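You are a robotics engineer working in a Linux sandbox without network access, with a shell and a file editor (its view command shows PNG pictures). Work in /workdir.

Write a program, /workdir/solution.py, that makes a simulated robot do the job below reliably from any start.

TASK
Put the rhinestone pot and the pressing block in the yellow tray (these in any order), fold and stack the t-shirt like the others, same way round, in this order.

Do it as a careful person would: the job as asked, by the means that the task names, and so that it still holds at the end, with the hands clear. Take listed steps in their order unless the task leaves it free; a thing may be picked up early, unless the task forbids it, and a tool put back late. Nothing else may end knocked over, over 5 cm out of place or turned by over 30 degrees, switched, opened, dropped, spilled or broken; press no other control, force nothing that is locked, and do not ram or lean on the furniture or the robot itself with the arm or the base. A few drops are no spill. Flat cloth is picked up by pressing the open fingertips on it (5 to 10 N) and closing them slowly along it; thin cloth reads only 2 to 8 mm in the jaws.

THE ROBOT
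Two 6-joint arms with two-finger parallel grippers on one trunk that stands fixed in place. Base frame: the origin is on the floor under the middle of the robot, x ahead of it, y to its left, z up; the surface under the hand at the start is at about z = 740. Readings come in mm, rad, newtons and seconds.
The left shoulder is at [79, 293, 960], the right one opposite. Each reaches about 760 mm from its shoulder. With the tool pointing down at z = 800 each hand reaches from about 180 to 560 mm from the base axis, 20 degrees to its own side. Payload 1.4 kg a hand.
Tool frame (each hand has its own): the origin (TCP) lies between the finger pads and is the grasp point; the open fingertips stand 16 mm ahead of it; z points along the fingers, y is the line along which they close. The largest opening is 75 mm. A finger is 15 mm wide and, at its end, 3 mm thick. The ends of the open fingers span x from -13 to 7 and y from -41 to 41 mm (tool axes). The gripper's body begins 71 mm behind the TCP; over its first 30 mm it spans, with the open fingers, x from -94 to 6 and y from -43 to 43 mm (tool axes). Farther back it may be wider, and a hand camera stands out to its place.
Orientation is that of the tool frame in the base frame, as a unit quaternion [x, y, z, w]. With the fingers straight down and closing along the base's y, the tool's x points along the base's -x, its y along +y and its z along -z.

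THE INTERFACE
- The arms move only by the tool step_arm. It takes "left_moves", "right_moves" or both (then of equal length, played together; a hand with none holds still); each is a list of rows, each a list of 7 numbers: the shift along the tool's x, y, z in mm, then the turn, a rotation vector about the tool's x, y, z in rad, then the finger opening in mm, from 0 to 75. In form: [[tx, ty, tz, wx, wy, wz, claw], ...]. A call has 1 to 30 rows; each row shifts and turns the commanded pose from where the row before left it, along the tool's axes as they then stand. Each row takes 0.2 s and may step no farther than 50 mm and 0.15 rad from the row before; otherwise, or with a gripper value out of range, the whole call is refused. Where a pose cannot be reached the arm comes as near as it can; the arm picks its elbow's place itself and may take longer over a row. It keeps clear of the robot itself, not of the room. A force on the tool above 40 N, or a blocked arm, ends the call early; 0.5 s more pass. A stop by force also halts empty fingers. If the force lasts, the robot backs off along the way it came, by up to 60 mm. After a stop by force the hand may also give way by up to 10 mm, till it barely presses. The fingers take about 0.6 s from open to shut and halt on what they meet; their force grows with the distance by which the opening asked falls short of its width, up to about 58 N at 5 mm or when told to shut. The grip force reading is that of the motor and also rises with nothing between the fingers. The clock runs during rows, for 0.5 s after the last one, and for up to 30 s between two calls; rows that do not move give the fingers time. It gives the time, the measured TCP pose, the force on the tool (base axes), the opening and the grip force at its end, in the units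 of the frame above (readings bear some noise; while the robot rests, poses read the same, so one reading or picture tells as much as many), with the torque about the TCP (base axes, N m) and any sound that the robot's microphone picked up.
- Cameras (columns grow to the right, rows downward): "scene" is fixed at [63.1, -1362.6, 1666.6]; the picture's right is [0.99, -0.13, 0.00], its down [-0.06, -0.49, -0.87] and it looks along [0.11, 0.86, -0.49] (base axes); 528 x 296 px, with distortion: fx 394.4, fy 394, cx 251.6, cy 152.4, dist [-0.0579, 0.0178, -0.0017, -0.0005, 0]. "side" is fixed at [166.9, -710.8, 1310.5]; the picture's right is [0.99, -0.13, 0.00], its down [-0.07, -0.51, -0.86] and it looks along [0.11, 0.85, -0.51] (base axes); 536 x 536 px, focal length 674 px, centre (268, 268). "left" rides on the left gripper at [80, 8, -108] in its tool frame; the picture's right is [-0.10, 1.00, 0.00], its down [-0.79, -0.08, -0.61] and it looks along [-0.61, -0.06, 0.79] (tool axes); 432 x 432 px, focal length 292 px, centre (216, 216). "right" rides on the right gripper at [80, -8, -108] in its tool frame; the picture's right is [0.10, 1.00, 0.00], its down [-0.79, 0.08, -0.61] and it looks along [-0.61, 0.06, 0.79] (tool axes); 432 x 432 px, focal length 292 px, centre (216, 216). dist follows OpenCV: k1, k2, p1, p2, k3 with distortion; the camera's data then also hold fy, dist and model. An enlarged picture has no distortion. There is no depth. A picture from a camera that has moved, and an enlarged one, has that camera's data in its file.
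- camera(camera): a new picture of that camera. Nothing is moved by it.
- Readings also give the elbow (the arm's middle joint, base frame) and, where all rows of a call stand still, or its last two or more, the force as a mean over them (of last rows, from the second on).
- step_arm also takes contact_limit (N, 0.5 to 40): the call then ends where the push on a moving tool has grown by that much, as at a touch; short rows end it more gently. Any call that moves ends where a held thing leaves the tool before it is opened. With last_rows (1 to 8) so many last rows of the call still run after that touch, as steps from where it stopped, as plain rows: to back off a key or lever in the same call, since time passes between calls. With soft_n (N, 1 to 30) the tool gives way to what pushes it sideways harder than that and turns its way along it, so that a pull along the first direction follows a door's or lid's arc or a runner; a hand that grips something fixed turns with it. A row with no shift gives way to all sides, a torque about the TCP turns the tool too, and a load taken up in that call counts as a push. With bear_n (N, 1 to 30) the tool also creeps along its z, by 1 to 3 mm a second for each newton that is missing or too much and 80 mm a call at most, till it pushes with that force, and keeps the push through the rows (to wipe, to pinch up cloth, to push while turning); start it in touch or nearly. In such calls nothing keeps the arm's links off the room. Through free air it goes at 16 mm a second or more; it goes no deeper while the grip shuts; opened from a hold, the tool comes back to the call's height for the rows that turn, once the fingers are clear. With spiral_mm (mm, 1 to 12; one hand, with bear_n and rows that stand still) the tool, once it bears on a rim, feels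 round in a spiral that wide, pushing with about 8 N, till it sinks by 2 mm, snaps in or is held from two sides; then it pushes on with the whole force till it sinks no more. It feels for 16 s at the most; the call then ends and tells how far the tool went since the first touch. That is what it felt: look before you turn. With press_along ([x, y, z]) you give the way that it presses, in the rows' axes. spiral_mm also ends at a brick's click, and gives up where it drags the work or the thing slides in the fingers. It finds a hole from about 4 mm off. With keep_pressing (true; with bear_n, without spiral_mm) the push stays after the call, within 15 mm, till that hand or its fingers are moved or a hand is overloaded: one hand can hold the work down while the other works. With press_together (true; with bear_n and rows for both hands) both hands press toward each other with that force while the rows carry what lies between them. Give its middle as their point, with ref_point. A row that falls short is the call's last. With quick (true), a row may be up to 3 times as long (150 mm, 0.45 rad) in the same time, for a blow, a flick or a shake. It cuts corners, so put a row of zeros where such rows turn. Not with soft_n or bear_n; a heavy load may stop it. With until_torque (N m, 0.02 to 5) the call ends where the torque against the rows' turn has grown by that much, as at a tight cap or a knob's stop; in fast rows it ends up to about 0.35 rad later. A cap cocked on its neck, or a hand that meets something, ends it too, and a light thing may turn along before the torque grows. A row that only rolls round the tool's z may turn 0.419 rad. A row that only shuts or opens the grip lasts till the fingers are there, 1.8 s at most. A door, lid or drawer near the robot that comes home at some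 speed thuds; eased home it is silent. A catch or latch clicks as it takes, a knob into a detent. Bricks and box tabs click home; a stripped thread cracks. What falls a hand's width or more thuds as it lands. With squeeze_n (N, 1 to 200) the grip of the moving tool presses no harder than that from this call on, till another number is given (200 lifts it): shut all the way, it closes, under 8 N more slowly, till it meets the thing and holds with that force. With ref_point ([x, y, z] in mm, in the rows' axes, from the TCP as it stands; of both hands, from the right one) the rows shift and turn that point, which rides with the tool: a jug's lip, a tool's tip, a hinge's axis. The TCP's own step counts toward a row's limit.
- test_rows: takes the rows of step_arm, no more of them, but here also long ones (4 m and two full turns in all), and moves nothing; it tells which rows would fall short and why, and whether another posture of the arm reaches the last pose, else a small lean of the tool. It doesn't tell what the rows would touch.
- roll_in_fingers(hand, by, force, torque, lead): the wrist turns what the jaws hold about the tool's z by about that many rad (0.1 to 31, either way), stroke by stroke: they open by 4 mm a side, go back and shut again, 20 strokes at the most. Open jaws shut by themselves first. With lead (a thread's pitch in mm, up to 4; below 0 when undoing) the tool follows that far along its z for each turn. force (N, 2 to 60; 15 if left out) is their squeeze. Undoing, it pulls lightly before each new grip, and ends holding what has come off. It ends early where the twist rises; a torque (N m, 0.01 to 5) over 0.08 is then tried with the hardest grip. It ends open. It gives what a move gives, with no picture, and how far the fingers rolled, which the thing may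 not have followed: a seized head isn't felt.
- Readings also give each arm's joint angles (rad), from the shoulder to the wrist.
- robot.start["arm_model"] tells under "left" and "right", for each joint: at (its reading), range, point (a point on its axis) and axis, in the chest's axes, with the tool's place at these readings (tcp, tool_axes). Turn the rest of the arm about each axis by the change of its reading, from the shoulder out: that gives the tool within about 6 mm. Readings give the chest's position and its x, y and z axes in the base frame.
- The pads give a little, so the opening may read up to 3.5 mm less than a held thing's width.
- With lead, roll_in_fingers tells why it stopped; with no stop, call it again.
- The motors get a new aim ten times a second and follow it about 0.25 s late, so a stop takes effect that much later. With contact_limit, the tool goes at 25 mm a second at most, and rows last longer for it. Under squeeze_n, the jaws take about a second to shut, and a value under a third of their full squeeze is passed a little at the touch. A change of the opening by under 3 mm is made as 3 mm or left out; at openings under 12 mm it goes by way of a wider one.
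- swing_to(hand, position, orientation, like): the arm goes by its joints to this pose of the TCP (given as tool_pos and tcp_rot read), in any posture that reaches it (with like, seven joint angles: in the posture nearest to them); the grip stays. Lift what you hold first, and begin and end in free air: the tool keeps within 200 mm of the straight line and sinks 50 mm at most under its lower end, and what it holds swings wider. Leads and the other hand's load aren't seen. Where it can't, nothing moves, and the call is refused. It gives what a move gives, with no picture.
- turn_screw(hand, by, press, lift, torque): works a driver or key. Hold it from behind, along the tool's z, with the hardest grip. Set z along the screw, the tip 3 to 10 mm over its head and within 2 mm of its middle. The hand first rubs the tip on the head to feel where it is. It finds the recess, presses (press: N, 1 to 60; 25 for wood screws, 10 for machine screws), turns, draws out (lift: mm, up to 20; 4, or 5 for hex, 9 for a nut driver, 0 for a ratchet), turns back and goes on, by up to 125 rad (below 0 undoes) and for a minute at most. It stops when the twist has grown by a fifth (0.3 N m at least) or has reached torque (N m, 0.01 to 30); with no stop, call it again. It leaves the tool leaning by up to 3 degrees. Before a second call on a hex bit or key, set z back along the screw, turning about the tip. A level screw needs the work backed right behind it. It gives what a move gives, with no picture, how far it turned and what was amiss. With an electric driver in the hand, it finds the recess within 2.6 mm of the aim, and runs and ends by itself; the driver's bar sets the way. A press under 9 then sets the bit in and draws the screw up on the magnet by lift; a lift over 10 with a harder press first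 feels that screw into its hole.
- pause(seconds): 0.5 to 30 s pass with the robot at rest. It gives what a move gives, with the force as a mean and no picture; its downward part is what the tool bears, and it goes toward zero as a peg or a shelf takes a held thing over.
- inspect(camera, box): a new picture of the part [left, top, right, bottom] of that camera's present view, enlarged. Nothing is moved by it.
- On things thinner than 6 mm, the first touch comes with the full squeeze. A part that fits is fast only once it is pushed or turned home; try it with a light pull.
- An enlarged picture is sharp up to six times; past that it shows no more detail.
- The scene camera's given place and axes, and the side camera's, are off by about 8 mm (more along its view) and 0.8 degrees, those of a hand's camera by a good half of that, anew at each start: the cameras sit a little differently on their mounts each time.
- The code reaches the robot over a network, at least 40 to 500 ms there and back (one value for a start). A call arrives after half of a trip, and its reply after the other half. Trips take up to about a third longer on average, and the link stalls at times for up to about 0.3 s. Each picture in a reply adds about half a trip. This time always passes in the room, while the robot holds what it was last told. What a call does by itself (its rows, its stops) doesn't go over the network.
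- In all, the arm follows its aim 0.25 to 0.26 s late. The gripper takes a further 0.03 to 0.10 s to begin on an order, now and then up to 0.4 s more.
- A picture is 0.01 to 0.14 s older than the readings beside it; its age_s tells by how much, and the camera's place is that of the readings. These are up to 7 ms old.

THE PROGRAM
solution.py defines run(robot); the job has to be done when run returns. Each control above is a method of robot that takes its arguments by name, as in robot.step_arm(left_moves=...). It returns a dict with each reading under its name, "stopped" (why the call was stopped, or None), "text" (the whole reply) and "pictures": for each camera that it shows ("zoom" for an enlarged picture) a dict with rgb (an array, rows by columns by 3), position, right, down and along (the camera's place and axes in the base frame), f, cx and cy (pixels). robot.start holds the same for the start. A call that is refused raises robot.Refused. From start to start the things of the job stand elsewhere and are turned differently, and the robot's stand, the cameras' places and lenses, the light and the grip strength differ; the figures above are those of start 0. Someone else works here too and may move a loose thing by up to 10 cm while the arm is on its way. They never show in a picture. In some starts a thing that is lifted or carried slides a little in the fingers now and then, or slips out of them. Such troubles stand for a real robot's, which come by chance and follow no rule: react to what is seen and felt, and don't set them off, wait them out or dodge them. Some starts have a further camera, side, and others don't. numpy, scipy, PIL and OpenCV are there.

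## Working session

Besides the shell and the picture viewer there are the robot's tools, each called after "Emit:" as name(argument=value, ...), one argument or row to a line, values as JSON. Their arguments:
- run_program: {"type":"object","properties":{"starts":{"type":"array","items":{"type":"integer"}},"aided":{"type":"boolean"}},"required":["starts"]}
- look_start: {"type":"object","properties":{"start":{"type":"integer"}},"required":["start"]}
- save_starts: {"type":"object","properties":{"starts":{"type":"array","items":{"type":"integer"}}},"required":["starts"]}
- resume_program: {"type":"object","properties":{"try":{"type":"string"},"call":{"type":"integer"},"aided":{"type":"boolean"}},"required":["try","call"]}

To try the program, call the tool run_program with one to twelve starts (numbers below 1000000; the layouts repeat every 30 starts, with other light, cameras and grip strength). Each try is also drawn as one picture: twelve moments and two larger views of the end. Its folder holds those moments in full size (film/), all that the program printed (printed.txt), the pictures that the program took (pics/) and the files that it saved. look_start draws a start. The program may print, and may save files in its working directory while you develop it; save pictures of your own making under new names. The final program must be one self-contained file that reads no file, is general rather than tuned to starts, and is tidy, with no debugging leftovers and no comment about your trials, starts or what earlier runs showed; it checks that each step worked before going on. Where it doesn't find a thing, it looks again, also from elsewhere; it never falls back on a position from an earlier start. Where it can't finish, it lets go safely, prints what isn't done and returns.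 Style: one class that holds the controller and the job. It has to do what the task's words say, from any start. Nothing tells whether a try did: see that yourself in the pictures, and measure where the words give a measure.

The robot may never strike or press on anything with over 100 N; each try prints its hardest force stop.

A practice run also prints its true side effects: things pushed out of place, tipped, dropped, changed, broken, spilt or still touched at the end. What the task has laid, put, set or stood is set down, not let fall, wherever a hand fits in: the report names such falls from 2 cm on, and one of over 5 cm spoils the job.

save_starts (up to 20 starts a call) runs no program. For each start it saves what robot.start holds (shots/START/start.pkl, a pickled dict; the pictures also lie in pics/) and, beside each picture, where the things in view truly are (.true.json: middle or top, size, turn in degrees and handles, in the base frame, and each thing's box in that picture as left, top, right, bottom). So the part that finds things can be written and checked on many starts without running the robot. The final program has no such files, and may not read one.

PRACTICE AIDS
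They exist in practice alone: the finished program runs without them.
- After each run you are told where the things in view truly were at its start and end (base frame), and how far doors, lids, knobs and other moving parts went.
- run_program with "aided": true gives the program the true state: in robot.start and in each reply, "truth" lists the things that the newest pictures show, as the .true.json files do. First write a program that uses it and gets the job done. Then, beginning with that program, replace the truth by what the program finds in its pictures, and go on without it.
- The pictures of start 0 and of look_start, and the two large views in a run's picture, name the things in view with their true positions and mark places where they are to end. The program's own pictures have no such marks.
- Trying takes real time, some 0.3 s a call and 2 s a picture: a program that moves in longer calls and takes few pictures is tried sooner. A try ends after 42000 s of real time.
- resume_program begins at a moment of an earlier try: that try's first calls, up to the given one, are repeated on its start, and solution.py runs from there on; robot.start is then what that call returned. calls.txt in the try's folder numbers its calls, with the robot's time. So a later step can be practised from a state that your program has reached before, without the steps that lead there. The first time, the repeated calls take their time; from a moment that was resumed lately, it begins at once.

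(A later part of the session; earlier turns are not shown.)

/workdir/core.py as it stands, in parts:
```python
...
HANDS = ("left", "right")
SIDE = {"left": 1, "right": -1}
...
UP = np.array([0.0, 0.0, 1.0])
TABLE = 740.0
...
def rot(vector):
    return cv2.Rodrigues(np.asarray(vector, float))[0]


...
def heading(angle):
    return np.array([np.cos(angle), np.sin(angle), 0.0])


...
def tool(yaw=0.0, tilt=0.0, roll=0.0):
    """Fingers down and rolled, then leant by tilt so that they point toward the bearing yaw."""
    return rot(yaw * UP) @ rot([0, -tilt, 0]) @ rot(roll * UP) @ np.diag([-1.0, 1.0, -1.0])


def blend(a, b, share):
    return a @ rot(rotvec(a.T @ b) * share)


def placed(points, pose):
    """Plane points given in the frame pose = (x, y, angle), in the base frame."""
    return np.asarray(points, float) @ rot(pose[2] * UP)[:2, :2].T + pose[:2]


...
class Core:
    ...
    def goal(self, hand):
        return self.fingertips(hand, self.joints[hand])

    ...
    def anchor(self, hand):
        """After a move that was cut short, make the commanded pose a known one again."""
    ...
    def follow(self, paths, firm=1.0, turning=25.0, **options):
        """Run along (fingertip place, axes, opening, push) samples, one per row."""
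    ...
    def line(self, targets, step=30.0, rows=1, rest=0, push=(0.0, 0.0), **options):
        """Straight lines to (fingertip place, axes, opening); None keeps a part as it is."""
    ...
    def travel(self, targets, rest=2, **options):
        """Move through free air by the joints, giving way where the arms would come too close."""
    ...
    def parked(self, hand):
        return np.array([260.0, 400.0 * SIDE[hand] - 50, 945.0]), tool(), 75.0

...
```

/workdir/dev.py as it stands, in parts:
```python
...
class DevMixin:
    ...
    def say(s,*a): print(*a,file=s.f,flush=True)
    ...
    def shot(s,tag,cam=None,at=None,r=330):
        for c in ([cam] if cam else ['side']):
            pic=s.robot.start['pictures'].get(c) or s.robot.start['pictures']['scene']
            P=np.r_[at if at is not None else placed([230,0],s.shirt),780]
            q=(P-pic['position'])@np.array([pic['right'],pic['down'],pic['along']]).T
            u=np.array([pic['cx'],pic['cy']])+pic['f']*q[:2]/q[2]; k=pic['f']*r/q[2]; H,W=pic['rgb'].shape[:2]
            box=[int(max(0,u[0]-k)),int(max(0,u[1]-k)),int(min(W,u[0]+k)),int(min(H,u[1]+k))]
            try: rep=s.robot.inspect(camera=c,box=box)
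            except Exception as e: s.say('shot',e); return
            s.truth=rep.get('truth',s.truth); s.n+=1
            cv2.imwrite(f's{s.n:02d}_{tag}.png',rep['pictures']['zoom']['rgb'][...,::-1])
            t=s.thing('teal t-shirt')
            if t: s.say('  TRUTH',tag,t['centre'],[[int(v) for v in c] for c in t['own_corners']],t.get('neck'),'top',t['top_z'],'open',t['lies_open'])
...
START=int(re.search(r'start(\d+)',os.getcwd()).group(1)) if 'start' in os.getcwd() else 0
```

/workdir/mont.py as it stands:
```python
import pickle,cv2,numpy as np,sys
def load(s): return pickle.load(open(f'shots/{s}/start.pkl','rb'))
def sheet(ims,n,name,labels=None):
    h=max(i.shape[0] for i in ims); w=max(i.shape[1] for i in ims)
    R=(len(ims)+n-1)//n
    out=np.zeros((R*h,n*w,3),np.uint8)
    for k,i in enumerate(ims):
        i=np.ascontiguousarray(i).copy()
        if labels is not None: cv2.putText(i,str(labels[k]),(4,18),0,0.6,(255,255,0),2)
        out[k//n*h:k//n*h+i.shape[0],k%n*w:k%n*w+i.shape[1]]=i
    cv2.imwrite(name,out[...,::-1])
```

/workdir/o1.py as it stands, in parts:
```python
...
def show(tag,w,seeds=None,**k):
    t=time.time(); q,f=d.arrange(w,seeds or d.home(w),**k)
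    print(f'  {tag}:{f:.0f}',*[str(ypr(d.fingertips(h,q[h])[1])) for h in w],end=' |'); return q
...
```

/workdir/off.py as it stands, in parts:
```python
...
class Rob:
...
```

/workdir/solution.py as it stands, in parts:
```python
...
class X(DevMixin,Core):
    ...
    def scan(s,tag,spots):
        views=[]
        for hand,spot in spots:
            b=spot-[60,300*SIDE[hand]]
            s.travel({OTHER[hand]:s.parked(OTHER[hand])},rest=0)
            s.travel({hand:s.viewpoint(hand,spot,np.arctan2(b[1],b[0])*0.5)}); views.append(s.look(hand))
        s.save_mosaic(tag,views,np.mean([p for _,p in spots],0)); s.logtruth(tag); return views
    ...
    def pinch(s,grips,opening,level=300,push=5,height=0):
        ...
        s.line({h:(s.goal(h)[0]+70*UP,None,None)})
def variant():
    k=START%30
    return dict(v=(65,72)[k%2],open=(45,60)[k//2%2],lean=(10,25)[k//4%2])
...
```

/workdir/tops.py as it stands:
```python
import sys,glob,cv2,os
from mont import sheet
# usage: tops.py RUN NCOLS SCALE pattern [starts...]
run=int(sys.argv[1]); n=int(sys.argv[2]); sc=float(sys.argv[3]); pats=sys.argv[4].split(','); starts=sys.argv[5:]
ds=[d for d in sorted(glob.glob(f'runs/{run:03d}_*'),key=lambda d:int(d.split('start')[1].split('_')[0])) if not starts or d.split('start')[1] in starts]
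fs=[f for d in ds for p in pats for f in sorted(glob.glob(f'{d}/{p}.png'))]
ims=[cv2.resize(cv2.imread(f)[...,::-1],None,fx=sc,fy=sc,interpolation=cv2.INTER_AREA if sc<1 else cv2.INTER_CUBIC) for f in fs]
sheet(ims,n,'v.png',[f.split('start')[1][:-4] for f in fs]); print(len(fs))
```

```bash
cd /workdir && python3 tops.py 11 6 0.5 't*two,t*three,t*end' 3 13 6 7 25 16 && cat runs/011_start13/log.txt | cut -c1-220 | tail -50
```

```text
18
[980s c171.9] pinch l p[265  36 748] err[2 1 1] ypr[-93  -1 -30] F[0  1.4 9.4] w3.2 g9.3 
[980s c171.9] pinch r p[ 256 -110  747] err[-2 -1 -0] ypr[88  1 30] F[-0.3 -1.6  9.1] w3.5 g16.9 
  TRUTH hem [466.0, -42.0, 748.0] [[248, -73, 760], [251, 6, 762], [580, -70, 756], [573, -22, 764]] [665.0, -56.0, 742.0] top 769.0 open 0.52
  mat {'left': np.float64(29.846551054249275), 'right': np.float64(24.61214470266624)} now {'left': array([15., 73.]), 'right': array([ 11., -74.])}
[1018s c174.5] halve l p[296  27 817] err[ 6 -7  3] ypr[-92   0 -31] F[ 0.5  0  -0.9] w3.0 g8.8 
[1018s c174.5] halve r p[ 287 -104  817] err[7 6 3] ypr[88  3 31] F[ 0.3  1.1 -1 ] w3.5 g16.0 
[1047s c177.0] halve l p[265  35 914] err[ 3 -0 -0] ypr[-92  -1 -30] F[ 0   1.3 -1.2] w3.0 g8.2 
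[1047s c177.0] halve r p[ 253 -109  914] err[ 1 -0  0] ypr[88  2 30] F[ 1  -1  -0.3] w3.5 g16.8 
  TRUTH pull [406.0, -40.0, 784.0] [[250, -64, 923], [276, -2, 916], [507, -68, 756], [500, -20, 763]] [592.0, -55.0, 742.0] top 932.0 open 0.43
  want [ 1.5006e+02 -3.3090e+01 -4.0000e-02]
[1078s c179.9] halve l p[406  29 910] err[ 4 -1  1] ypr[-91   0 -30] F[-1.1  0.2 -0.9] w3.0 g8.5 
[1078s c179.9] halve r p[ 398 -113  910] err[1 1 1] ypr[87  2 30] F[-0.5  0.2  0 ] w3.5 g16.1 
[1099s c181.8] halve l p[500  26 852] err[ 3 -1  3] ypr[-92   0 -30] F[-1.6  0.2 -1 ] w3.0 g8.3 
[1099s c181.8] halve r p[ 490 -117  850] err[-2  0  1] ypr[88  1 30] F[-1.5 -0.1 -1.1] w3.5 g16.3 
[1135s c184.4] halve l p[565  22 770] err[ 2 -3  4] ypr[-92   0 -30] F[-1.5  0.4  0.4] w3.0 g8.7 
[1135s c184.4] halve r p[ 561 -118  771] err[-2  1  5] ypr[88  1 30] F[-3.3 -0.3  0 ] w3.5 g15.8 
  TRUTH half [491.0, -44.0, 755.0] [[568, -66, 786], [581, -8, 760], [521, -68, 750], [524, -15, 757]] [602.0, -54.0, 742.0] top 792.0 open 0.27
[1165s c186.7] halve l p[565  22 773] err[ 2 -3  7] ypr[-92   0 -31] F[-1.5  0.4  0.5] w30.0 g0.0 
[1165s c186.7] halve r p[ 562 -118  772] err[-1  2  6] ypr[88  1 30] F[-3  -0.4  0.5] w30.5 g0.1 
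[1186s c188.5] halve l p[580  43 823] err[ 2 -1 -8] ypr[-90   4 -31] F[0.5 0.1 0.1] w30.0 g0.0 
[1186s c188.5] halve r p[ 587 -138  840] err[10  2 10] ypr[88  5 30] F[-3  -0.3  1.5] w30.5 g0.0 
[1193s c193.1] halve l p[263 348 947] err[ 3 -2  2] ypr[-2  0  0] F[-0.1  0.2  0.1] w74.8 g0.0 
[1193s c193.1] halve r p[ 261 -448  946] err[1 2 1] ypr[1 0 0] F[ 0.1 -0.8  0.2] w75.0 g0.0 
[1194s c194.3] scan l p[261 349 946] err[ 1 -1  1] ypr[0 0 0] F[2  0.2 0 ] w74.8 g0.1 
[1197s c198.1] scan r p[ 314  -93 1034] err[-1  1  1] ypr[16 15  4] F[-1.3 -0.8 -1.1] w75.0 g0.0 
  TRUTH three [490.0, -43.0, 755.0] [[600, -70, 751], [580, -7, 747], [521, -68, 750], [522, -15, 757]] [602.0, -54.0, 742.0] top 791.0 open 0.27
left [88. 96.] right [-85. -95.] fold [242. 248.] far [451. 440.]
packet [ 3.9497e+02 -4.0410e+01 -7.0000e-02]
[1200s c202.2] pinch r p[399 -48 799] err[-8 -6 -1] ypr[84 23 -3] F[-0.9 -0.1 -0.4] w45.0 g0.0 
[1207s c204.1] pinch r p[405 -43 753] err[-2 -2  1] ypr[86 25 -2] F[0.5 0.3 1.3] w45.0 g0.1 
[1233s c206.1] pinch r p[405 -42 752] err[-2 -1 10] ypr[87 25 -2] F[-1.4 -0.1 11.7] w44.8 g0.1 
[1360s c213.2] pinch r p[402 -43 744] err[-5 -1  2] ypr[87 25 -3] F[-1.7  0.1  8.1] w4.8 g11.0 
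  TRUTH edge [485.0, -43.0, 753.0] [[592, -74, 752], [572, -1, 746], [518, -68, 749], [518, -15, 758]] [600.0, -55.0, 742.0] top 790.0 open 0.26
[1400s c215.5] stack r p[424 -39 791] err[ 2  4 -1] ypr[86 26 -2] F[-0.2  0.6  0.3] w4.5 g9.1 
[1443s c218.4] stack r p[446 -41 999] err[-2  3  2] ypr[86 16  0] F[-0.6 -1.4 -1.5] w4.5 g8.8 
  TRUTH hang [449.0, -29.0, 905.0] [[454, -99, 785], [471, 0, 819], [474, -50, 854], [466, 2, 865]] [473.0, -35.0, 789.0] top 1024.0 open 0.11
[1555s c226.1] stack r p[ 396 -297 1032] err[-4  3 -3] ypr[-97  23  -4] F[1.2 1  0.2] w4.5 g7.9 
[1584s c229.4] stack r p[ 596 -466 1032] err[-4  2 -5] ypr[-100   43   -9] F[-2   1.1 -2.1] w4.5 g8.4 
  TRUTH over [606.0, -463.0, 920.0] [[572, -421, 806], [537, -454, 826], [622, -441, 844], [594, -487, 840]] [616.0, -466.0, 823.0] top 1047.0 open 0.12
[1602s c231.9] stack r p[ 594 -466  981] err[-7  2 -6] ypr[-100   42   -9] F[-0.4  0.1  0.2] w4.5 g8.0 
[1623s c234.6] stack r p[ 477 -444  874] err[-5  4 -8] ypr[-101   37   -7] F[ 1   0.1 -0.8] w4.5 g8.0 
  TRUTH lay [549.0, -450.0, 813.0] [[568, -425, 784], [526, -453, 783], [611, -442, 785], [580, -481, 782]] [624.0, -471.0, 753.0] top 894.0 open 0.21
[1650s c238.0] stack r p[ 409 -432  801] err[0 2 1] ypr[-100   35   -7] F[1.4 0.3 1.2] w4.5 g7.8 
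  TRUTH laid [509.0, -443.0, 803.0] [[553, -421, 787], [519, -451, 783], [583, -434, 798], [565, -476, 783]] [603.0, -465.0, 784.0] top 835.0 open 0.23
[1667s c240.2] stack r p[ 409 -432  801] err[0 2 1] ypr[-100   35   -7] F[0.2 0.4 0.7] w40.5 g0.1 
[1676s c241.8] stack r p[ 371 -428  844] err[ 6 -1  3] ypr[-100   36   -8] F[ 1.2 -0.4 -0.3] w40.5 g0.0 
[1677s c243.4] stack r p[ 371 -430  915] err[ 6 -3  4] ypr[-99  36  -8] F[ 0.4  0.1 -0.7] w40.5 g0.1 
[1678s c244.6] scan l p[257 349 945] err[-3 -1  0] ypr[ 0 -1  0] F[ 1  -0   0.3] w74.8 g0.1 
[1680s c248.7] scan r p[ 384 -432 1019] err[-2 -0 -0] ypr[-10   8  -1] F[-1.7  0.1 -1 ] w75.0 g0.0 
  TRUTH end [511.0, -443.0, 803.0] [[554, -421, 785], [520, -451, 783], [585, -435, 796], [565, -477, 783]] [603.0, -466.0, 784.0] top 836.0 open 0.24
```

View /workdir/v.png

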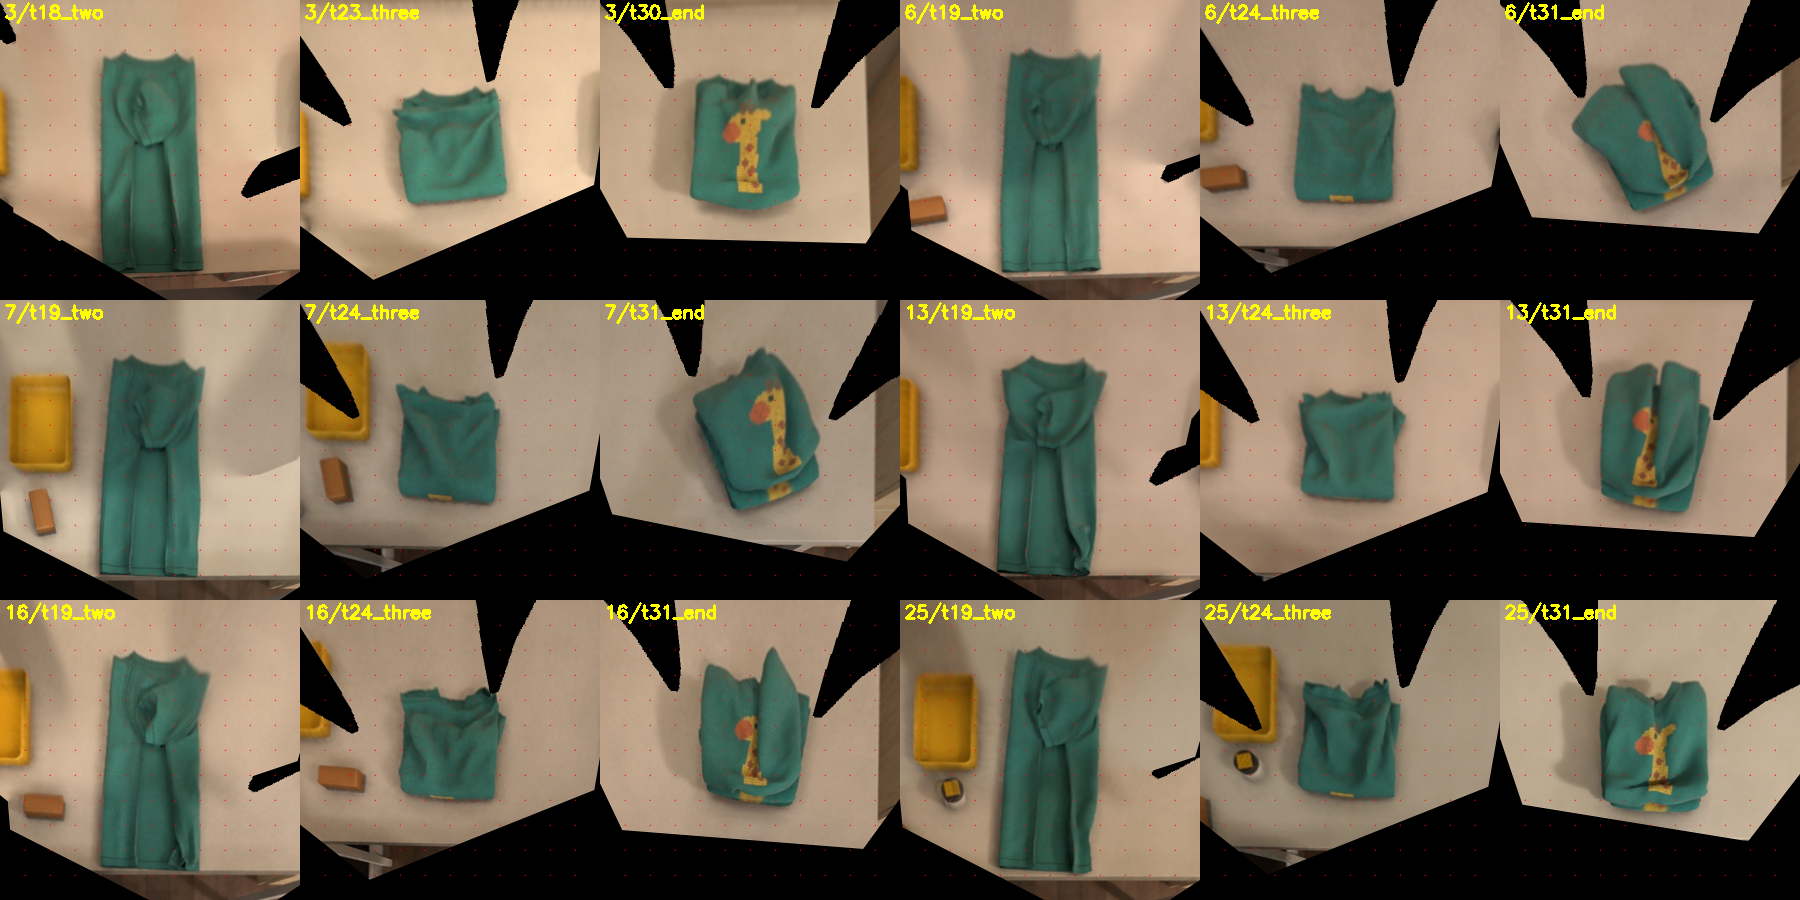

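View /workdir/start0/pics/000_side.png

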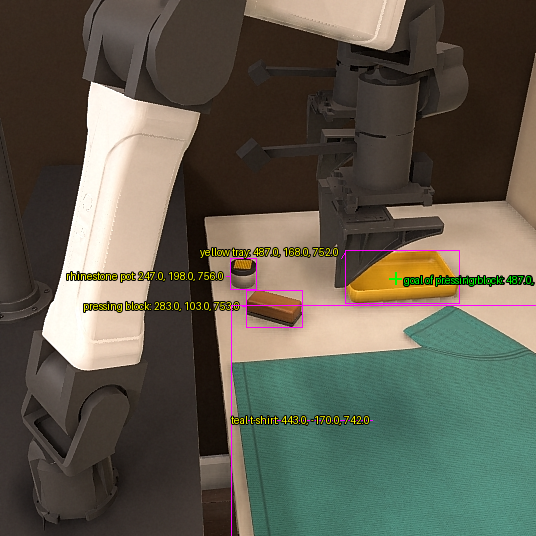

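```bash
cd /workdir && python3 tops.py 11 5 0.55 's*edge,s*hang,s*over,s*lay,s*laid' 13 3 4 && ls runs/011_start13 && tail -5 runs/011_start13/calls.txt | cut -c1-200
```

```text
15
calls.txt
film
film.png
log.txt
pics
printed.txt
s13_drag.png
s20_hem.png
s21_pull.png
s22_half.png
s25_edge.png
s26_hang.png
s27_over.png
s28_lay.png
s29_laid.png
solution.py
state.pkl
t12_pile.png
t16_one.png
t19_two.png
t24_three.png
t31_end.png
v01_left.pkl
v02_right.pkl
v03_left.pkl
v04_left.pkl
v05_left.pkl
v06_left.pkl
v07_right.pkl
v08_right.pkl
v09_right.pkl
v10_right.pkl
v11_right.pkl
v14_left.pkl
v15_right.pkl
v17_left.pkl
v18_right.pkl
v23_right.pkl
v30_right.pkl
96 241.8 s step_arm
97 243.4 s step_arm
98 244.6 s step_arm
99 248.7 s step_arm
100 249.2 s camera
```

View /workdir/v.png

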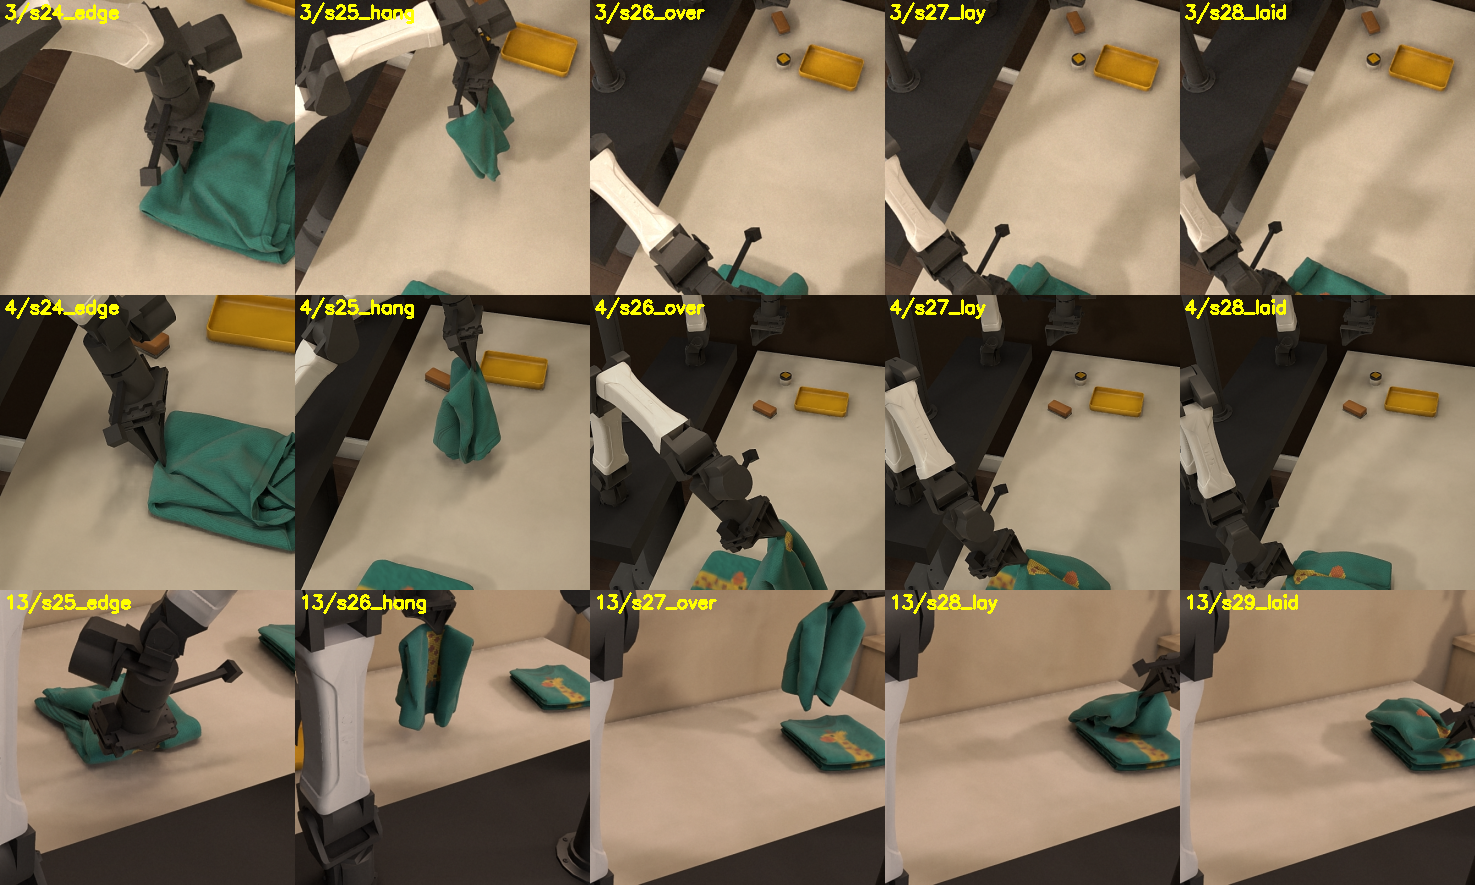

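```bash
cd /workdir && cp t.py t_full11.py && python3 - <<'E'
src=open('t.py').read()
open('lib.py','w').write(src[:src.index('def variant():')])
E
cat >> lib.py <<'E'
def resumed(robot,folder):
    d=X.__new__(X); d.t0=time.time(); d.f=open('log.txt','w'); d.n=0; d.truth=robot.start.get('truth',[]); d.robot=robot
    d.__dict__.update(pickle.load(open(f'/workdir/runs/{folder}/state.pkl','rb')))
    d.now=robot.pause(seconds=0.5)
    d.cams=pickle.load(open(f'/workdir/shots/{START}/start.pkl','rb'))['pictures']
    for h in HANDS: d.width[h]=min(75.,d.now[h+'_width']); d.anchor(h)
    return d
def pop():
    import fcntl
    with open('/workdir/queue.txt','r+') as f:
        fcntl.flock(f,fcntl.LOCK_EX); L=f.read().strip().split('\n'); f.seek(0); f.truncate(); f.write('\n'.join(L[1:])+'\n')
    return eval('dict('+L[0]+')')
E
sed -i "s/pic=s.robot.start\['pictures'\].get(c) or s.robot.start\['pictures'\]\['scene'\]/cams=getattr(s,'cams',None) or s.robot.start['pictures']; pic=cams.get(c) or cams['scene']/" dev.py
cat > t.py <<'E'
def run(robot):
    d=resumed(robot,f'011_start{START}'); V=pop(); d.say(os.getcwd(),V)
    h='right'; th=d.packet[2]; opening=V.get('open',50); L=V.get('L',205); half=V.get('half',92)
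    mid=(d.packet[:2]+d.pile[:2])/2+[50,0]
    R0=tool(th-np.pi/2,rad(V.get('lean',0)),rad(90))
    d.pinch({h:(placed([L/2,-half-8+opening/2],d.packet),R0)},opening,level=0)
    p=d.goal(h)[0]; lift=V['lift']; psi=d.pile[2]
    R1=tool(psi-np.pi/2,rad(V.get('lean1',0)),rad(90))
    def spot(v,z): return np.r_[placed([0,v],d.pile),TABLE+z]
    d.line({h:(p+[0,-25,40],None,None)})
    d.line({h:(spot(110,lift),R1,None)},step=20,rest=1); d.shot('a',at=mid,r=260)
    d.line({h:(spot(30,lift),R1,None)},step=20,rest=1); d.shot('b',at=mid,r=260)
    d.line({h:(spot(-50,lift*0.8+10),R1,None)},step=20,rest=1); d.shot('c',at=mid,r=260)
    d.line({h:(spot(-95,60),R1,None)},step=20,rest=2); d.shot('d',at=mid,r=260)
    d.line({h:(None,None,35.0)})
    d.line({h:(d.goal(h)[0]+70*UP,None,None)}); d.shot('e',at=mid,r=260)
    d.scan('end',[('right',d.pile[:2])])
E
cat core.py dev.py lib.py t.py > solution.py
printf 'lift=80\nlift=110\nlift=140\n' > queue.txt; sed -n 76,80p runs/011_start13/calls.txt
```

```text
76 194.3 s step_arm
77 198.1 s step_arm
78 198.6 s camera
79 202.2 s step_arm
80 204.1 s step_arm
```

Emit:
resume_program(
  try="011_start13",
  call=78,
  aided=true,
)

```text
start 13: the program ran to its end; ended at 235 s after 22 calls; force stops 0; side effects: none; picture: runs/012_start13/film.png
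truly, at the start (base frame, mm): rhinestone pot middle [338.0, 358.0, 756.0], turned -160.0 degrees; yellow tray top [537.0, 268.0, 744.0], turned -90.0 degrees; pressing block middle [410.0, 357.0, 753.0], turned 80.0 degrees; teal t-shirt middle [493.0, -70.0, 742.0], its own corners (two of the hem, then the upper outer ends) [[262.0, -237.0, 742.0], [262.0, 96.0, 742.0], [608.0, 182.0, 743.0], [608.0, -322.0, 743.0]], the middle of its top edge [696.0, -70.0, 742.0], 100% lying open; yellow tray middle [537.0, 268.0, 752.0], turned -90.0 degrees
truly, at the end (base frame, mm): rhinestone pot middle [338.0, 358.0, 756.0], turned -160.0 degrees; yellow tray top [537.0, 268.0, 744.0], turned -90.0 degrees; pressing block middle [410.0, 357.0, 753.0], turned 80.0 degrees; teal t-shirt middle [507.0, -451.0, 776.0], its own corners (two of the hem, then the upper outer ends) [[601.0, -513.0, 787.0], [604.0, -422.0, 749.0], [534.0, -462.0, 776.0], [547.0, -452.0, 781.0]], the middle of its top edge [613.0, -469.0, 767.0], 26% lying open; folded teal t-shirt middle [499.0, -575.0, 771.0], turned -90.0 degrees; folded teal t-shirt middle [504.0, -536.0, 750.0], turned -100.0 degrees; yellow tray middle [537.0, 268.0, 752.0], turned -90.0 degrees
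```

```bash
cd /workdir && cut -c1-200 runs/012_start13/log.txt; cat queue.txt; cat > show.py <<'E'
import sys,glob,cv2
from mont import sheet
# usage: show.py NCOLS SIZE pattern run [run...]
n=int(sys.argv[1]); S=int(sys.argv[2]); pats=sys.argv[3].split(',')
ds=[d for r in sys.argv[4:] for d in sorted(glob.glob(f'runs/{int(r.split(":")[0]):03d}_start{r.split(":")[1] if ":" in r else "*"}'),key=lambda d:int(d.split('start')[1].split('_')[0]))]
fs=[f for d in ds for p in pats for f in sorted(glob.glob(f'{d}/{p}.png'))]
def fit(im):
    k=S/max(im.shape[:2]); im=cv2.resize(im,None,fx=k,fy=k,interpolation=cv2.INTER_AREA if k<1 else cv2.INTER_CUBIC)[:S,:S]
    return cv2.copyMakeBorder(im,0,S-im.shape[0],0,S-im.shape[1],cv2.BORDER_CONSTANT)
sheet([fit(cv2.imread(f)[...,::-1]) for f in fs],n,'v.png',[f[5:-4].replace('_start',':') for f in fs]); print(len(fs))
E
python3 show.py 3 400 's*,t*' 12
```

```text
/workdir/runs/012_start13 {'lift': 80}
[4s c205.5] pinch r p[ 489 -123  800] err[-3 -1  0] ypr[-4  0  0] F[-3  -1.6 -2.1] w50.0 g0.1 
[9s c207.3] pinch r p[ 490 -122  755] err[-2  0  3] ypr[-4  0  0] F[-1.4 -0.2  1.3] w50.0 g0.1 
[26s c209.3] pinch r p[ 490 -122  749] err[-2  0  7] ypr[-4 -1  1] F[ 1.5 -0.8  9.2] w50.0 g0.1 
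[45s c211.1] pinch r p[ 493 -112  749] err[ 1 10  7] ypr[-4  0  3] F[ 0.1  1.1 10.1] w5.2 g39.5 
[66s c212.9] _run_code r p[ 488 -144  776] err[-4  3 -6] ypr[-4 -1  1] F[ 2.4  0.5 -1.1] w5.0 g37.8 
[101s c216.6] _run_code r p[ 522 -339  823] err[1 3 3] ypr[-9  0  1] F[-4.4  0.9 -0.4] w5.0 g37.8 
  TRUTH a [528.0, -278.0, 771.0] [[628, -323, 785], [618, -236, 747], [560, -298, 759], [568, -274, 761]] [635.0, -281.0, 763.0] top 848.0 open 0.24
[130s c219.3] _run_code r p[ 509 -417  823] err[2 4 3] ypr[-10   0   1] F[-2.3  1.1  0.2] w5.0 g37.8 
  TRUTH b [528.0, -342.0, 778.0] [[619, -404, 787], [622, -316, 747], [554, -366, 763], [564, -349, 765]] [632.0, -364.0, 763.0] top 847.0 open 0.23
[164s c222.4] _run_code r p[ 496 -496  818] err[2 4 4] ypr[-10   0   1] F[-3.5  1.4 -0.7] w5.0 g37.9 
  TRUTH c [517.0, -414.0, 781.0] [[606, -476, 788], [611, -384, 750], [543, -427, 777], [554, -416, 780]] [620.0, -431.0, 768.0] top 841.0 open 0.24
[197s c225.4] _run_code r p[ 489 -539  806] err[3 5 6] ypr[-9  1  0] F[-1.4  1.8  0.3] w5.0 g38.2 
  TRUTH d [508.0, -455.0, 779.0] [[600, -514, 787], [602, -422, 750], [534, -465, 778], [545, -455, 782]] [612.0, -469.0, 768.0] top 829.0 open 0.25
[224s c227.5] _run_code r p[ 487 -541  801] err[2 4 1] ypr[-10   1   0] F[ 0.4 -0  -0 ] w35.0 g0.0 
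[238s c229.1] _run_code r p[ 491 -543  865] err[ 6  1 -5] ypr[-9  5 -2] F[-0.1  0.3  0.3] w35.0 g0.2 
  TRUTH e [507.0, -451.0, 776.0] [[601, -513, 787], [604, -422, 749], [534, -462, 776], [547, -452, 781]] [613.0, -469.0, 767.0] top 817.0 open 0.26
[241s c231.0] scan l p[260 349 945] err[ 0 -1  0] ypr[0 0 0] F[ 1.2 -0.1  0.4] w74.8 g0.1 
[243s c234.1] scan r p[ 385 -433 1017] err[-0 -1 -1] ypr[-10   8  -1] F[ 1.3 -0.9  0.9] w75.0 g0.0 
  TRUTH end [507.0, -451.0, 776.0] [[601, -513, 787], [604, -422, 749], [534, -462, 776], [547, -452, 781]] [613.0, -469.0, 767.0] top 817.0 open 0.26
lift=110
lift=140
6
```

View /workdir/v.png

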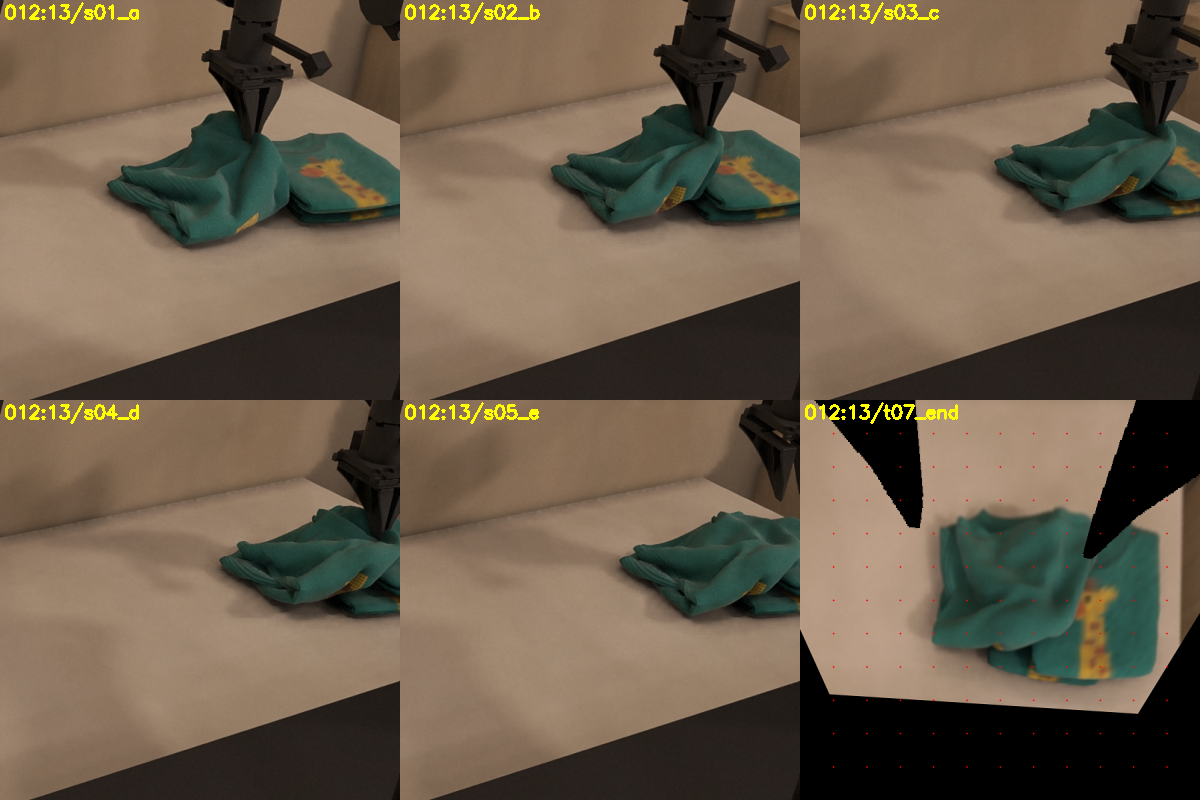

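```bash
cd /workdir && cat off.py o2.py | head -80; python3 - <<'E'
import pickle,numpy as np
for s in (13,6,7,25,16,3):
    d=pickle.load(open(f'runs/011_start{s}/state.pkl','rb')); print(s,d['packet'].round(2),d['pile'].round(2))
m=d['model']['right']; print(m['points'].round(),m['axes'].round(2),m['limits'].round(2),m['tcp'].round(),m['at'])
E
```

```text
import pickle,numpy as np,time,copy
from core import *
import core
from mont import load
np.set_printoptions(suppress=True,linewidth=200)
def ypr(R):
    z=R[:,2]; return np.degrees([np.arctan2(-R[0,1],R[1,1]),np.arctan2(z[0],-z[2]),np.arctan2(z[1],-z[2])]).round().astype(int)
class Rob:
    def __init__(s,n=6): s.start=load(n)
class Off:
    verbose=False
    def say(s,*a): print(*a)
    def send(s,tracks,**k):
        for h,t in tracks.items():
            jump=np.abs(np.diff([s.joints[h]]+[x[0] for x in t],axis=0)).max()
            if jump>0.3: print('   JUMP',h,round(jump,2))
            s.joints[h]=t[-1][0]; s.width[h]=t[-1][1]
            q=np.zeros(7); q[JOINTS]=t[-1][0]; s.now=dict(s.now); s.now[h+'_joint angles']=q
            if s.verbose: print('  ',h,s.pose(h)[0].round(),ypr(s.pose(h)[1]),t[-1][0].round(2))
        return True
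class O(Off,Core): pass
import os,sys
os.makedirs('/tmp/start6',exist_ok=True)
src=open('solution.py').read(); 
from off import Off,Rob,np
os.chdir('/tmp/start6'); G={}; exec(src,G); os.chdir('/workdir')
class Y(Off,G['X']):
    def shot(s,*a,**k): pass
for x0,cy,pile in ((312,-170,(474,-576,0.38)),(212,-170,(400,-580,0)),(312,-70,(534,-450,0.4)),(212,-20,(393,-414,-0.28))):
    print('==',x0,cy)
    os.chdir('/workdir'); R=Rob(); os.chdir('/tmp/start6'); d=Y(R); d.shirt=np.array([x0,cy,0.]); d.pile=np.array(pile,float)
    d.verbose=len(sys.argv)>1 and x0==312 and cy==-170
    V=dict(v=65,open=50,lean=20)
    d.travel({h:d.parked(h) for h in G['HANDS']}); print('s1'); d.side(1,[96,96],-22); print('s2'); d.side(-1,[96,96],100); print('h'); d.halve(V)
    d.packet=np.r_[G['placed']([223,0],d.shirt),0]; print('st'); d.stack(V)
13 [ 3.9497e+02 -4.0410e+01 -7.0000e-02] [ 5.02e+02 -4.51e+02 -1.70e-01]
6 [390.49 -29.13  -0.  ] [ 4.70e+02 -4.54e+02  4.20e-01]
7 [ 3.9217e+02 -3.7830e+01 -1.0000e-01] [ 4.74e+02 -5.76e+02  3.80e-01]
25 [ 3.9978e+02 -2.6360e+01 -9.0000e-02] [ 4.57e+02 -5.16e+02 -2.00e-02]
16 [ 3.9561e+02 -2.8330e+01 -7.0000e-02] [ 5.19e+02 -4.69e+02 -1.00e-01]
3 [ 3.8947e+02 -1.4490e+01  1.0000e-01] [ 5.09e+02 -4.14e+02 -1.00e-01]
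[[  60. -300.  919.]
 [  73. -284.  960.]
 [ 152. -189. 1193.]
 [ 314.    5. 1193.]
 [ 340.   36. 1119.]
 [ 314.    6. 1084.]] [[ 0.    0.    1.  ]
 [-0.77  0.64  0.  ]
 [-0.77  0.64  0.  ]
 [-0.77  0.64  0.  ]
 [-0.64 -0.77 -0.01]
 [-0.    0.01 -1.  ]] [[-2.53  2.97]
 [-1.49  2.01]
 [ 0.4   3.  ]
 [-1.49  1.49]
 [ 0.08  3.06]
 [-2.01  2.01]] [270.   7. 953.] [0.87598 0.49236 1.31825 1.32418 1.56067 0.8594 ]
```

```bash
cd /workdir && cat > t.py <<'E'
def leave(d,order):
    d.line({h:(None,None,30.0) for h in order})
    d.line({h:(d.goal(h)[0]+35*UP-45*d.goal(h)[1][:,2],None,None) for h in order},step=25)
    for h in order: d.travel({h:d.parked(h)},rest=0)
def flip(d,V):
    th=d.packet[2]; opening=50; L=V.get('L',205); half=V.get('half',92); at=placed([100,-80],d.packet)
    u=dict(left=28,right=L-35)
    d.pinch({h:(placed([u[h],half+8-opening/2],d.packet),tool(th,rad(35 if h=='left' else 15))) for h in HANDS},opening)
    R0={h:d.goal(h)[1] for h in HANDS}; r=2*half-20
    d.shot('a',at=at,r=260)
    def spot(h,t): return np.r_[placed([u[h],-half+r*np.cos(t)-12*t/np.pi],d.packet),TABLE+4+0.92*r*np.sin(t)+18*t/np.pi]
    R1=dict(left=rot(heading(th)*rad(-35))@R0['left'],right=rot(heading(th)*rad(15))@R0['right'])
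    for k,ts in enumerate((np.arange(1,9)/16,np.r_[np.arange(9,17)/16,1])):
        d.follow({h:[(spot(h,np.pi*t),blend(R0[h],R1[h],t),0.0,0.0) for t in ts] for h in HANDS}); d.shot('bc'[k],at=at,r=260)
    leave(d,['left','right']); d.shot('d',at=at,r=260)
    d.scan('end',[('right',placed([100,-185],d.packet))])
def turn(d,V):
    th=d.packet[2]; opening=50; L=V.get('L',205); v=65; at=placed([50,0],d.packet)
    lean=dict(left=15,right=35)
    d.pinch({h:(placed([opening/2-8,SIDE[h]*v],d.packet),tool(th-SIDE[h]*np.pi/2,rad(lean[h]))) for h in HANDS},opening)
    d.shot('a',at=at,r=260)
    def pose(h,c,a,z,k): 
        tilt=dict(left=15-30*k,right=35)[h]
        return np.r_[placed([0,SIDE[h]*v],np.r_[c,a]),TABLE+z],tool(a-SIDE[h]*np.pi/2,rad(tilt)),0.0
    def go(c,a,z,k,**o): d.line({h:pose(h,c,a,z,k) for h in HANDS},**o)
    go(placed([45,0],d.packet),th,100,0); go(placed([110,0],d.packet),th,185,0); go(placed([110,0],d.packet),th,L+35,0,rest=1)
    d.shot('b',at=at,r=260)
    c0=placed([110,0],d.packet); c1=np.array([420,90.]); ts=np.arange(1,19)/18
    d.follow({h:[(*pose(h,c0+(c1-c0)*t,th+(-np.pi/2-th)*t,L+35,t),0.0) for t in ts] for h in HANDS})
    d.shot('c',at=at,r=260); a=-np.pi/2
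    go(c1+[0,-15],a,L-10,1,step=20); go(c1+[0,-130],a,115,1,step=20); go(c1+[0,-L-25],a,20,1,step=20,rest=1); d.shot('d',at=at,r=260)
    leave(d,['right','left']); d.shot('e',at=at,r=260)
    d.scan('end',[('right',c1+[0,-120])])
def run(robot):
    d=resumed(robot,f'011_start{START}'); V=pop(); d.say(os.getcwd(),V)
    globals()[V['do']](d,V)
E
cat core.py dev.py lib.py t.py > solution.py
cat > o3.py <<'E'
import os,sys,pickle
os.makedirs('/tmp/start6',exist_ok=True)
src=open('solution.py').read()
from off import Off,Rob,np
R=Rob(); st=pickle.load(open('runs/011_start13/state.pkl','rb'))
os.chdir('/tmp/start6'); G={}; exec(src,G)
class Y(Off,G['X']):
    def shot(s,*a,**k): pass
    def scan(s,*a,**k): pass
for f in sys.argv[1:]:
    d=Y(R); d.__dict__.update(st); d.verbose=True; print(f); G[f](d,{})
E
python3 o3.py flip turn
```

```text
flip
   left [428.  33. 807.] [-10  47 -11] [ 0.74  0.46  2.16 -0.22  1.95  0.4 ]
   right [570.  23. 805.] [19 33 13] [0.59 1.05 0.97 0.52 1.68 0.18]
   left [428.  33. 759.] [-10  47 -11] [ 0.74  0.61  2.19 -0.39  1.94  0.4 ]
   right [570.  23. 757.] [19 33 13] [0.59 1.12 1.03 0.39 1.68 0.18]
   left [428.  33. 749.] [-10  47 -11] [ 0.74  0.64  2.19 -0.43  1.95  0.4 ]
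   right [570.  23. 747.] [19 33 13] [0.59 1.14 1.03 0.37 1.68 0.18]
   left [428.  33. 749.] [-10  47 -11] [ 0.74  0.64  2.19 -0.43  1.94  0.4 ]
   right [570.  23. 747.] [19 33 13] [0.59 1.14 1.03 0.37 1.68 0.18]
   left [ 416. -140.  904.] [-10  49 -28] [0.96 0.57 1.6  0.14 1.95 0.73]
   right [ 558. -150.  904.] [19 34 21] [ 0.23  0.54  1.5   0.45  1.38 -0.04]
   left [ 404. -310.  762.] [-11  53 -45] [ 1.1   1.29  0.99 -0.12  1.95  0.97]
   right [ 546. -319.  762.] [20 36 28] [-0.21  0.76  1.78  0.04  1.02 -0.35]
   left [ 404. -310.  762.] [-11  53 -45] [ 1.1   1.29  0.99 -0.12  1.95  0.97]
   right [ 546. -319.  762.] [20 36 28] [-0.21  0.76  1.78  0.04  1.02 -0.35]
   left [ 373. -287.  820.] [-11  53 -45] [ 1.13  1.01  1.3  -0.14  1.98  1.  ]
   right [ 522. -338.  830.] [20 36 28] [-0.27  0.55  1.81  0.25  1.   -0.41]
   left [260. 350. 945.] [0 0 0] [-0.22 -0.1   2.    1.23  1.54 -0.24]
   right [ 260. -450.  945.] [0 0 0] [-0.56  0.05  1.85  1.22  1.55 -0.6 ]
turn
   left [416.  23. 803.] [-94  -1 -15] [ 0.63  0.75  1.43  0.81  1.32 -1.01]
   right [ 407. -106.  806.] [86  3 35] [ 0.34  0.47  1.96  0.42  1.   -1.12]
   left [416.  23. 755.] [-94  -1 -15] [ 0.63  0.84  1.49  0.67  1.32 -1.01]
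   right [ 407. -106.  758.] [86  3 35] [ 0.34  0.59  2.01  0.25  1.   -1.12]
   left [416.  23. 745.] [-94  -1 -15] [ 0.63  0.86  1.5   0.64  1.32 -1.01]
   right [ 407. -106.  748.] [86  3 35] [ 0.34  0.62  2.02  0.22  1.   -1.12]
   left [416.  23. 745.] [-94  -1 -15] [ 0.63  0.86  1.5   0.64  1.32 -1.01]
   right [ 407. -106.  748.] [86  3 35] [ 0.34  0.62  2.02  0.22  1.   -1.12]
   left [444.  21. 840.] [-94  -1 -15] [ 0.6   0.81  1.17  1.01  1.32 -1.04]
   right [ 435. -108.  840.] [86  3 35] [ 0.31  0.49  1.77  0.61  0.99 -1.15]
   JUMP left 0.3
   left [509.  17. 925.] [-93   5 -19] [ 0.54  1.05  0.4   1.43  1.31 -1.09]
   right [ 500. -113.  925.] [86  3 35] [ 0.26  0.66  1.14  1.09  0.98 -1.21]
   left [509.  17. 980.] [-92  11 -22] [ 0.54  0.94  0.4   1.43  1.31 -1.08]
   right [ 500. -113.  980.] [86  3 35] [ 0.26  0.7   0.86  1.34  0.98 -1.21]
   left [487.  90. 981.] [-146   10   -1] [ 0.55  0.62  0.99  1.38  1.62 -2.01]
   right [352.  89. 979.] [ 8 54 23] [1.09 0.24 1.77 0.32 2.18 0.77]
   left [487.  75. 936.] [-148    9    2] [ 0.59  0.67  1.08  1.27  1.65 -2.01]
   right [352.  74. 934.] [ 5 53 14] [1.1  0.31 1.81 0.31 2.24 0.8 ]
   left [486. -40. 856.] [-157    6    1] [ 0.76  1.15  0.52  1.4   1.63 -2.01]
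   right [353. -41. 854.] [ 2 48  7] [0.92 0.17 2.3  0.   2.12 0.69]
   left [ 486. -139.  760.] [-164   12   -8] [ 0.87  1.42  0.4   1.08  1.62 -2.01]
   right [ 353. -141.  760.] [ 2 45  8] [ 0.62  0.33  2.71 -0.65  1.88  0.47]
   right [ 353. -141.  760.] [ 2 46  9] [ 0.61  0.34  2.73 -0.69  1.88  0.47]
   left [ 486. -139.  760.] [-164   12   -9] [ 0.86  1.41  0.4   1.08  1.6  -2.01]
   right [ 321. -147.  828.] [ 3 28 12] [ 0.5  -0.04  2.51  0.14  1.61  0.45]
   left [ 478. -132.  838.] [-163    8  -13] [ 0.84  1.23  0.45  1.2   1.5  -2.01]
   right [ 260. -450.  945.] [0 0 0] [-0.56  0.05  1.85  1.22  1.55 -0.6 ]
   left [260. 350. 945.] [0 0 0] [-0.22 -0.1   2.    1.23  1.54 -0.24]
```

```bash
cd /workdir && python3 - <<'E'
s=open('t.py').read()
s=s.replace("tool(th-SIDE[h]*np.pi/2,rad(lean[h])))","tool(th+np.pi/2,rad(-SIDE[h]*lean[h])))").replace("tool(a-SIDE[h]*np.pi/2,rad(tilt)),0.0","tool(a+np.pi/2,rad(-SIDE[h]*tilt)),0.0")
open('t.py','w').write(s)
E
cat core.py dev.py lib.py t.py > solution.py; python3 o3.py turn; printf 'do="flip"\ndo="turn"\n' > queue.txt
```

```text
turn
   left [416.  23. 803.] [ 86  -1 -15] [0.47 0.67 1.68 0.69 1.3  1.97]
   right [ 407. -106.  806.] [86  3 35] [ 0.34  0.47  1.96  0.42  1.   -1.12]
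   left [416.  23. 755.] [ 86  -1 -15] [0.47 0.77 1.72 0.54 1.3  1.97]
   right [ 407. -106.  758.] [86  3 35] [ 0.34  0.59  2.01  0.25  1.   -1.12]
   left [416.  23. 745.] [ 86  -1 -15] [0.47 0.79 1.72 0.51 1.3  1.97]
   right [ 407. -106.  748.] [86  3 35] [ 0.34  0.62  2.02  0.22  1.   -1.12]
   left [416.  23. 745.] [ 86  -1 -15] [0.47 0.79 1.72 0.51 1.3  1.97]
   right [ 407. -106.  748.] [86  3 35] [ 0.34  0.62  2.02  0.22  1.   -1.12]
   left [444.  21. 840.] [ 86  -1 -15] [0.44 0.7  1.46 0.88 1.3  1.94]
   right [ 435. -108.  840.] [86  3 35] [ 0.31  0.49  1.77  0.61  0.99 -1.15]
   JUMP left 0.35
   left [509.  17. 925.] [ 86  -1 -15] [0.39 1.01 0.55 1.48 1.3  1.89]
   right [ 500. -113.  925.] [86  3 35] [ 0.26  0.66  1.14  1.09  0.98 -1.21]
   left [509.  17. 980.] [ 88   4 -18] [0.39 0.9  0.56 1.49 1.29 1.92]
   right [ 500. -113.  980.] [86  3 35] [ 0.26  0.7   0.86  1.34  0.98 -1.21]
   FAULT 6 [array([512.,  48., 980.]), array([451., -67., 980.])]
   FAULT 7 [array([512.,  53., 980.]), array([441., -57., 980.])]
   left [486.  90. 980.] [ 9 12 -7] [0.39 0.84 0.58 1.49 1.52 0.55]
   right [353.  90. 980.] [14 56 23] [1.12 0.27 1.75 0.3  2.24 0.58]
   left [486.  75. 935.] [ 9  8 -4] [0.42 0.95 0.54 1.49 1.53 0.57]
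   right [354.  75. 935.] [13 53 22] [1.08 0.27 1.89 0.2  2.16 0.61]
   left [486. -40. 855.] [  6  10 -10] [0.6  1.2  0.4  1.29 1.51 0.7 ]
   right [353. -40. 855.] [ 2 55 -2] [ 1.01  0.24  2.29 -0.03  2.34  0.64]
   FAULT 24 [array([485., -97., 801.]), array([354., -97., 801.])]
   FAULT 23 [array([ 485., -126.,  774.]), array([ 355., -126.,  774.])]
   left [ 487. -139.  761.] [ 16  11 -22] [0.68 1.42 0.4  0.92 1.38 0.99]
   JUMP right 0.3
   right [ 352. -140.  760.] [ 7 52 -1] [ 0.78  0.42  2.7  -0.73  2.14  0.31]
   right [ 352. -140.  761.] [ 7 52 -1] [ 0.78  0.41  2.7  -0.72  2.14  0.3 ]
   left [ 487. -139.  761.] [ 17  10 -23] [0.67 1.43 0.4  0.92 1.34 1.  ]
   right [ 319. -139.  823.] [33 35 20] [ 0.61 -0.09  2.65 -0.11  1.64 -0.07]
   left [ 479. -122.  836.] [ 17  10 -23] [0.65 1.19 0.57 0.98 1.34 0.99]
   right [ 260. -450.  945.] [0 0 0] [-0.56  0.05  1.85  1.22  1.55 -0.6 ]
   left [260. 350. 945.] [0 0 0] [-0.22 -0.1   2.    1.23  1.54 -0.24]
```

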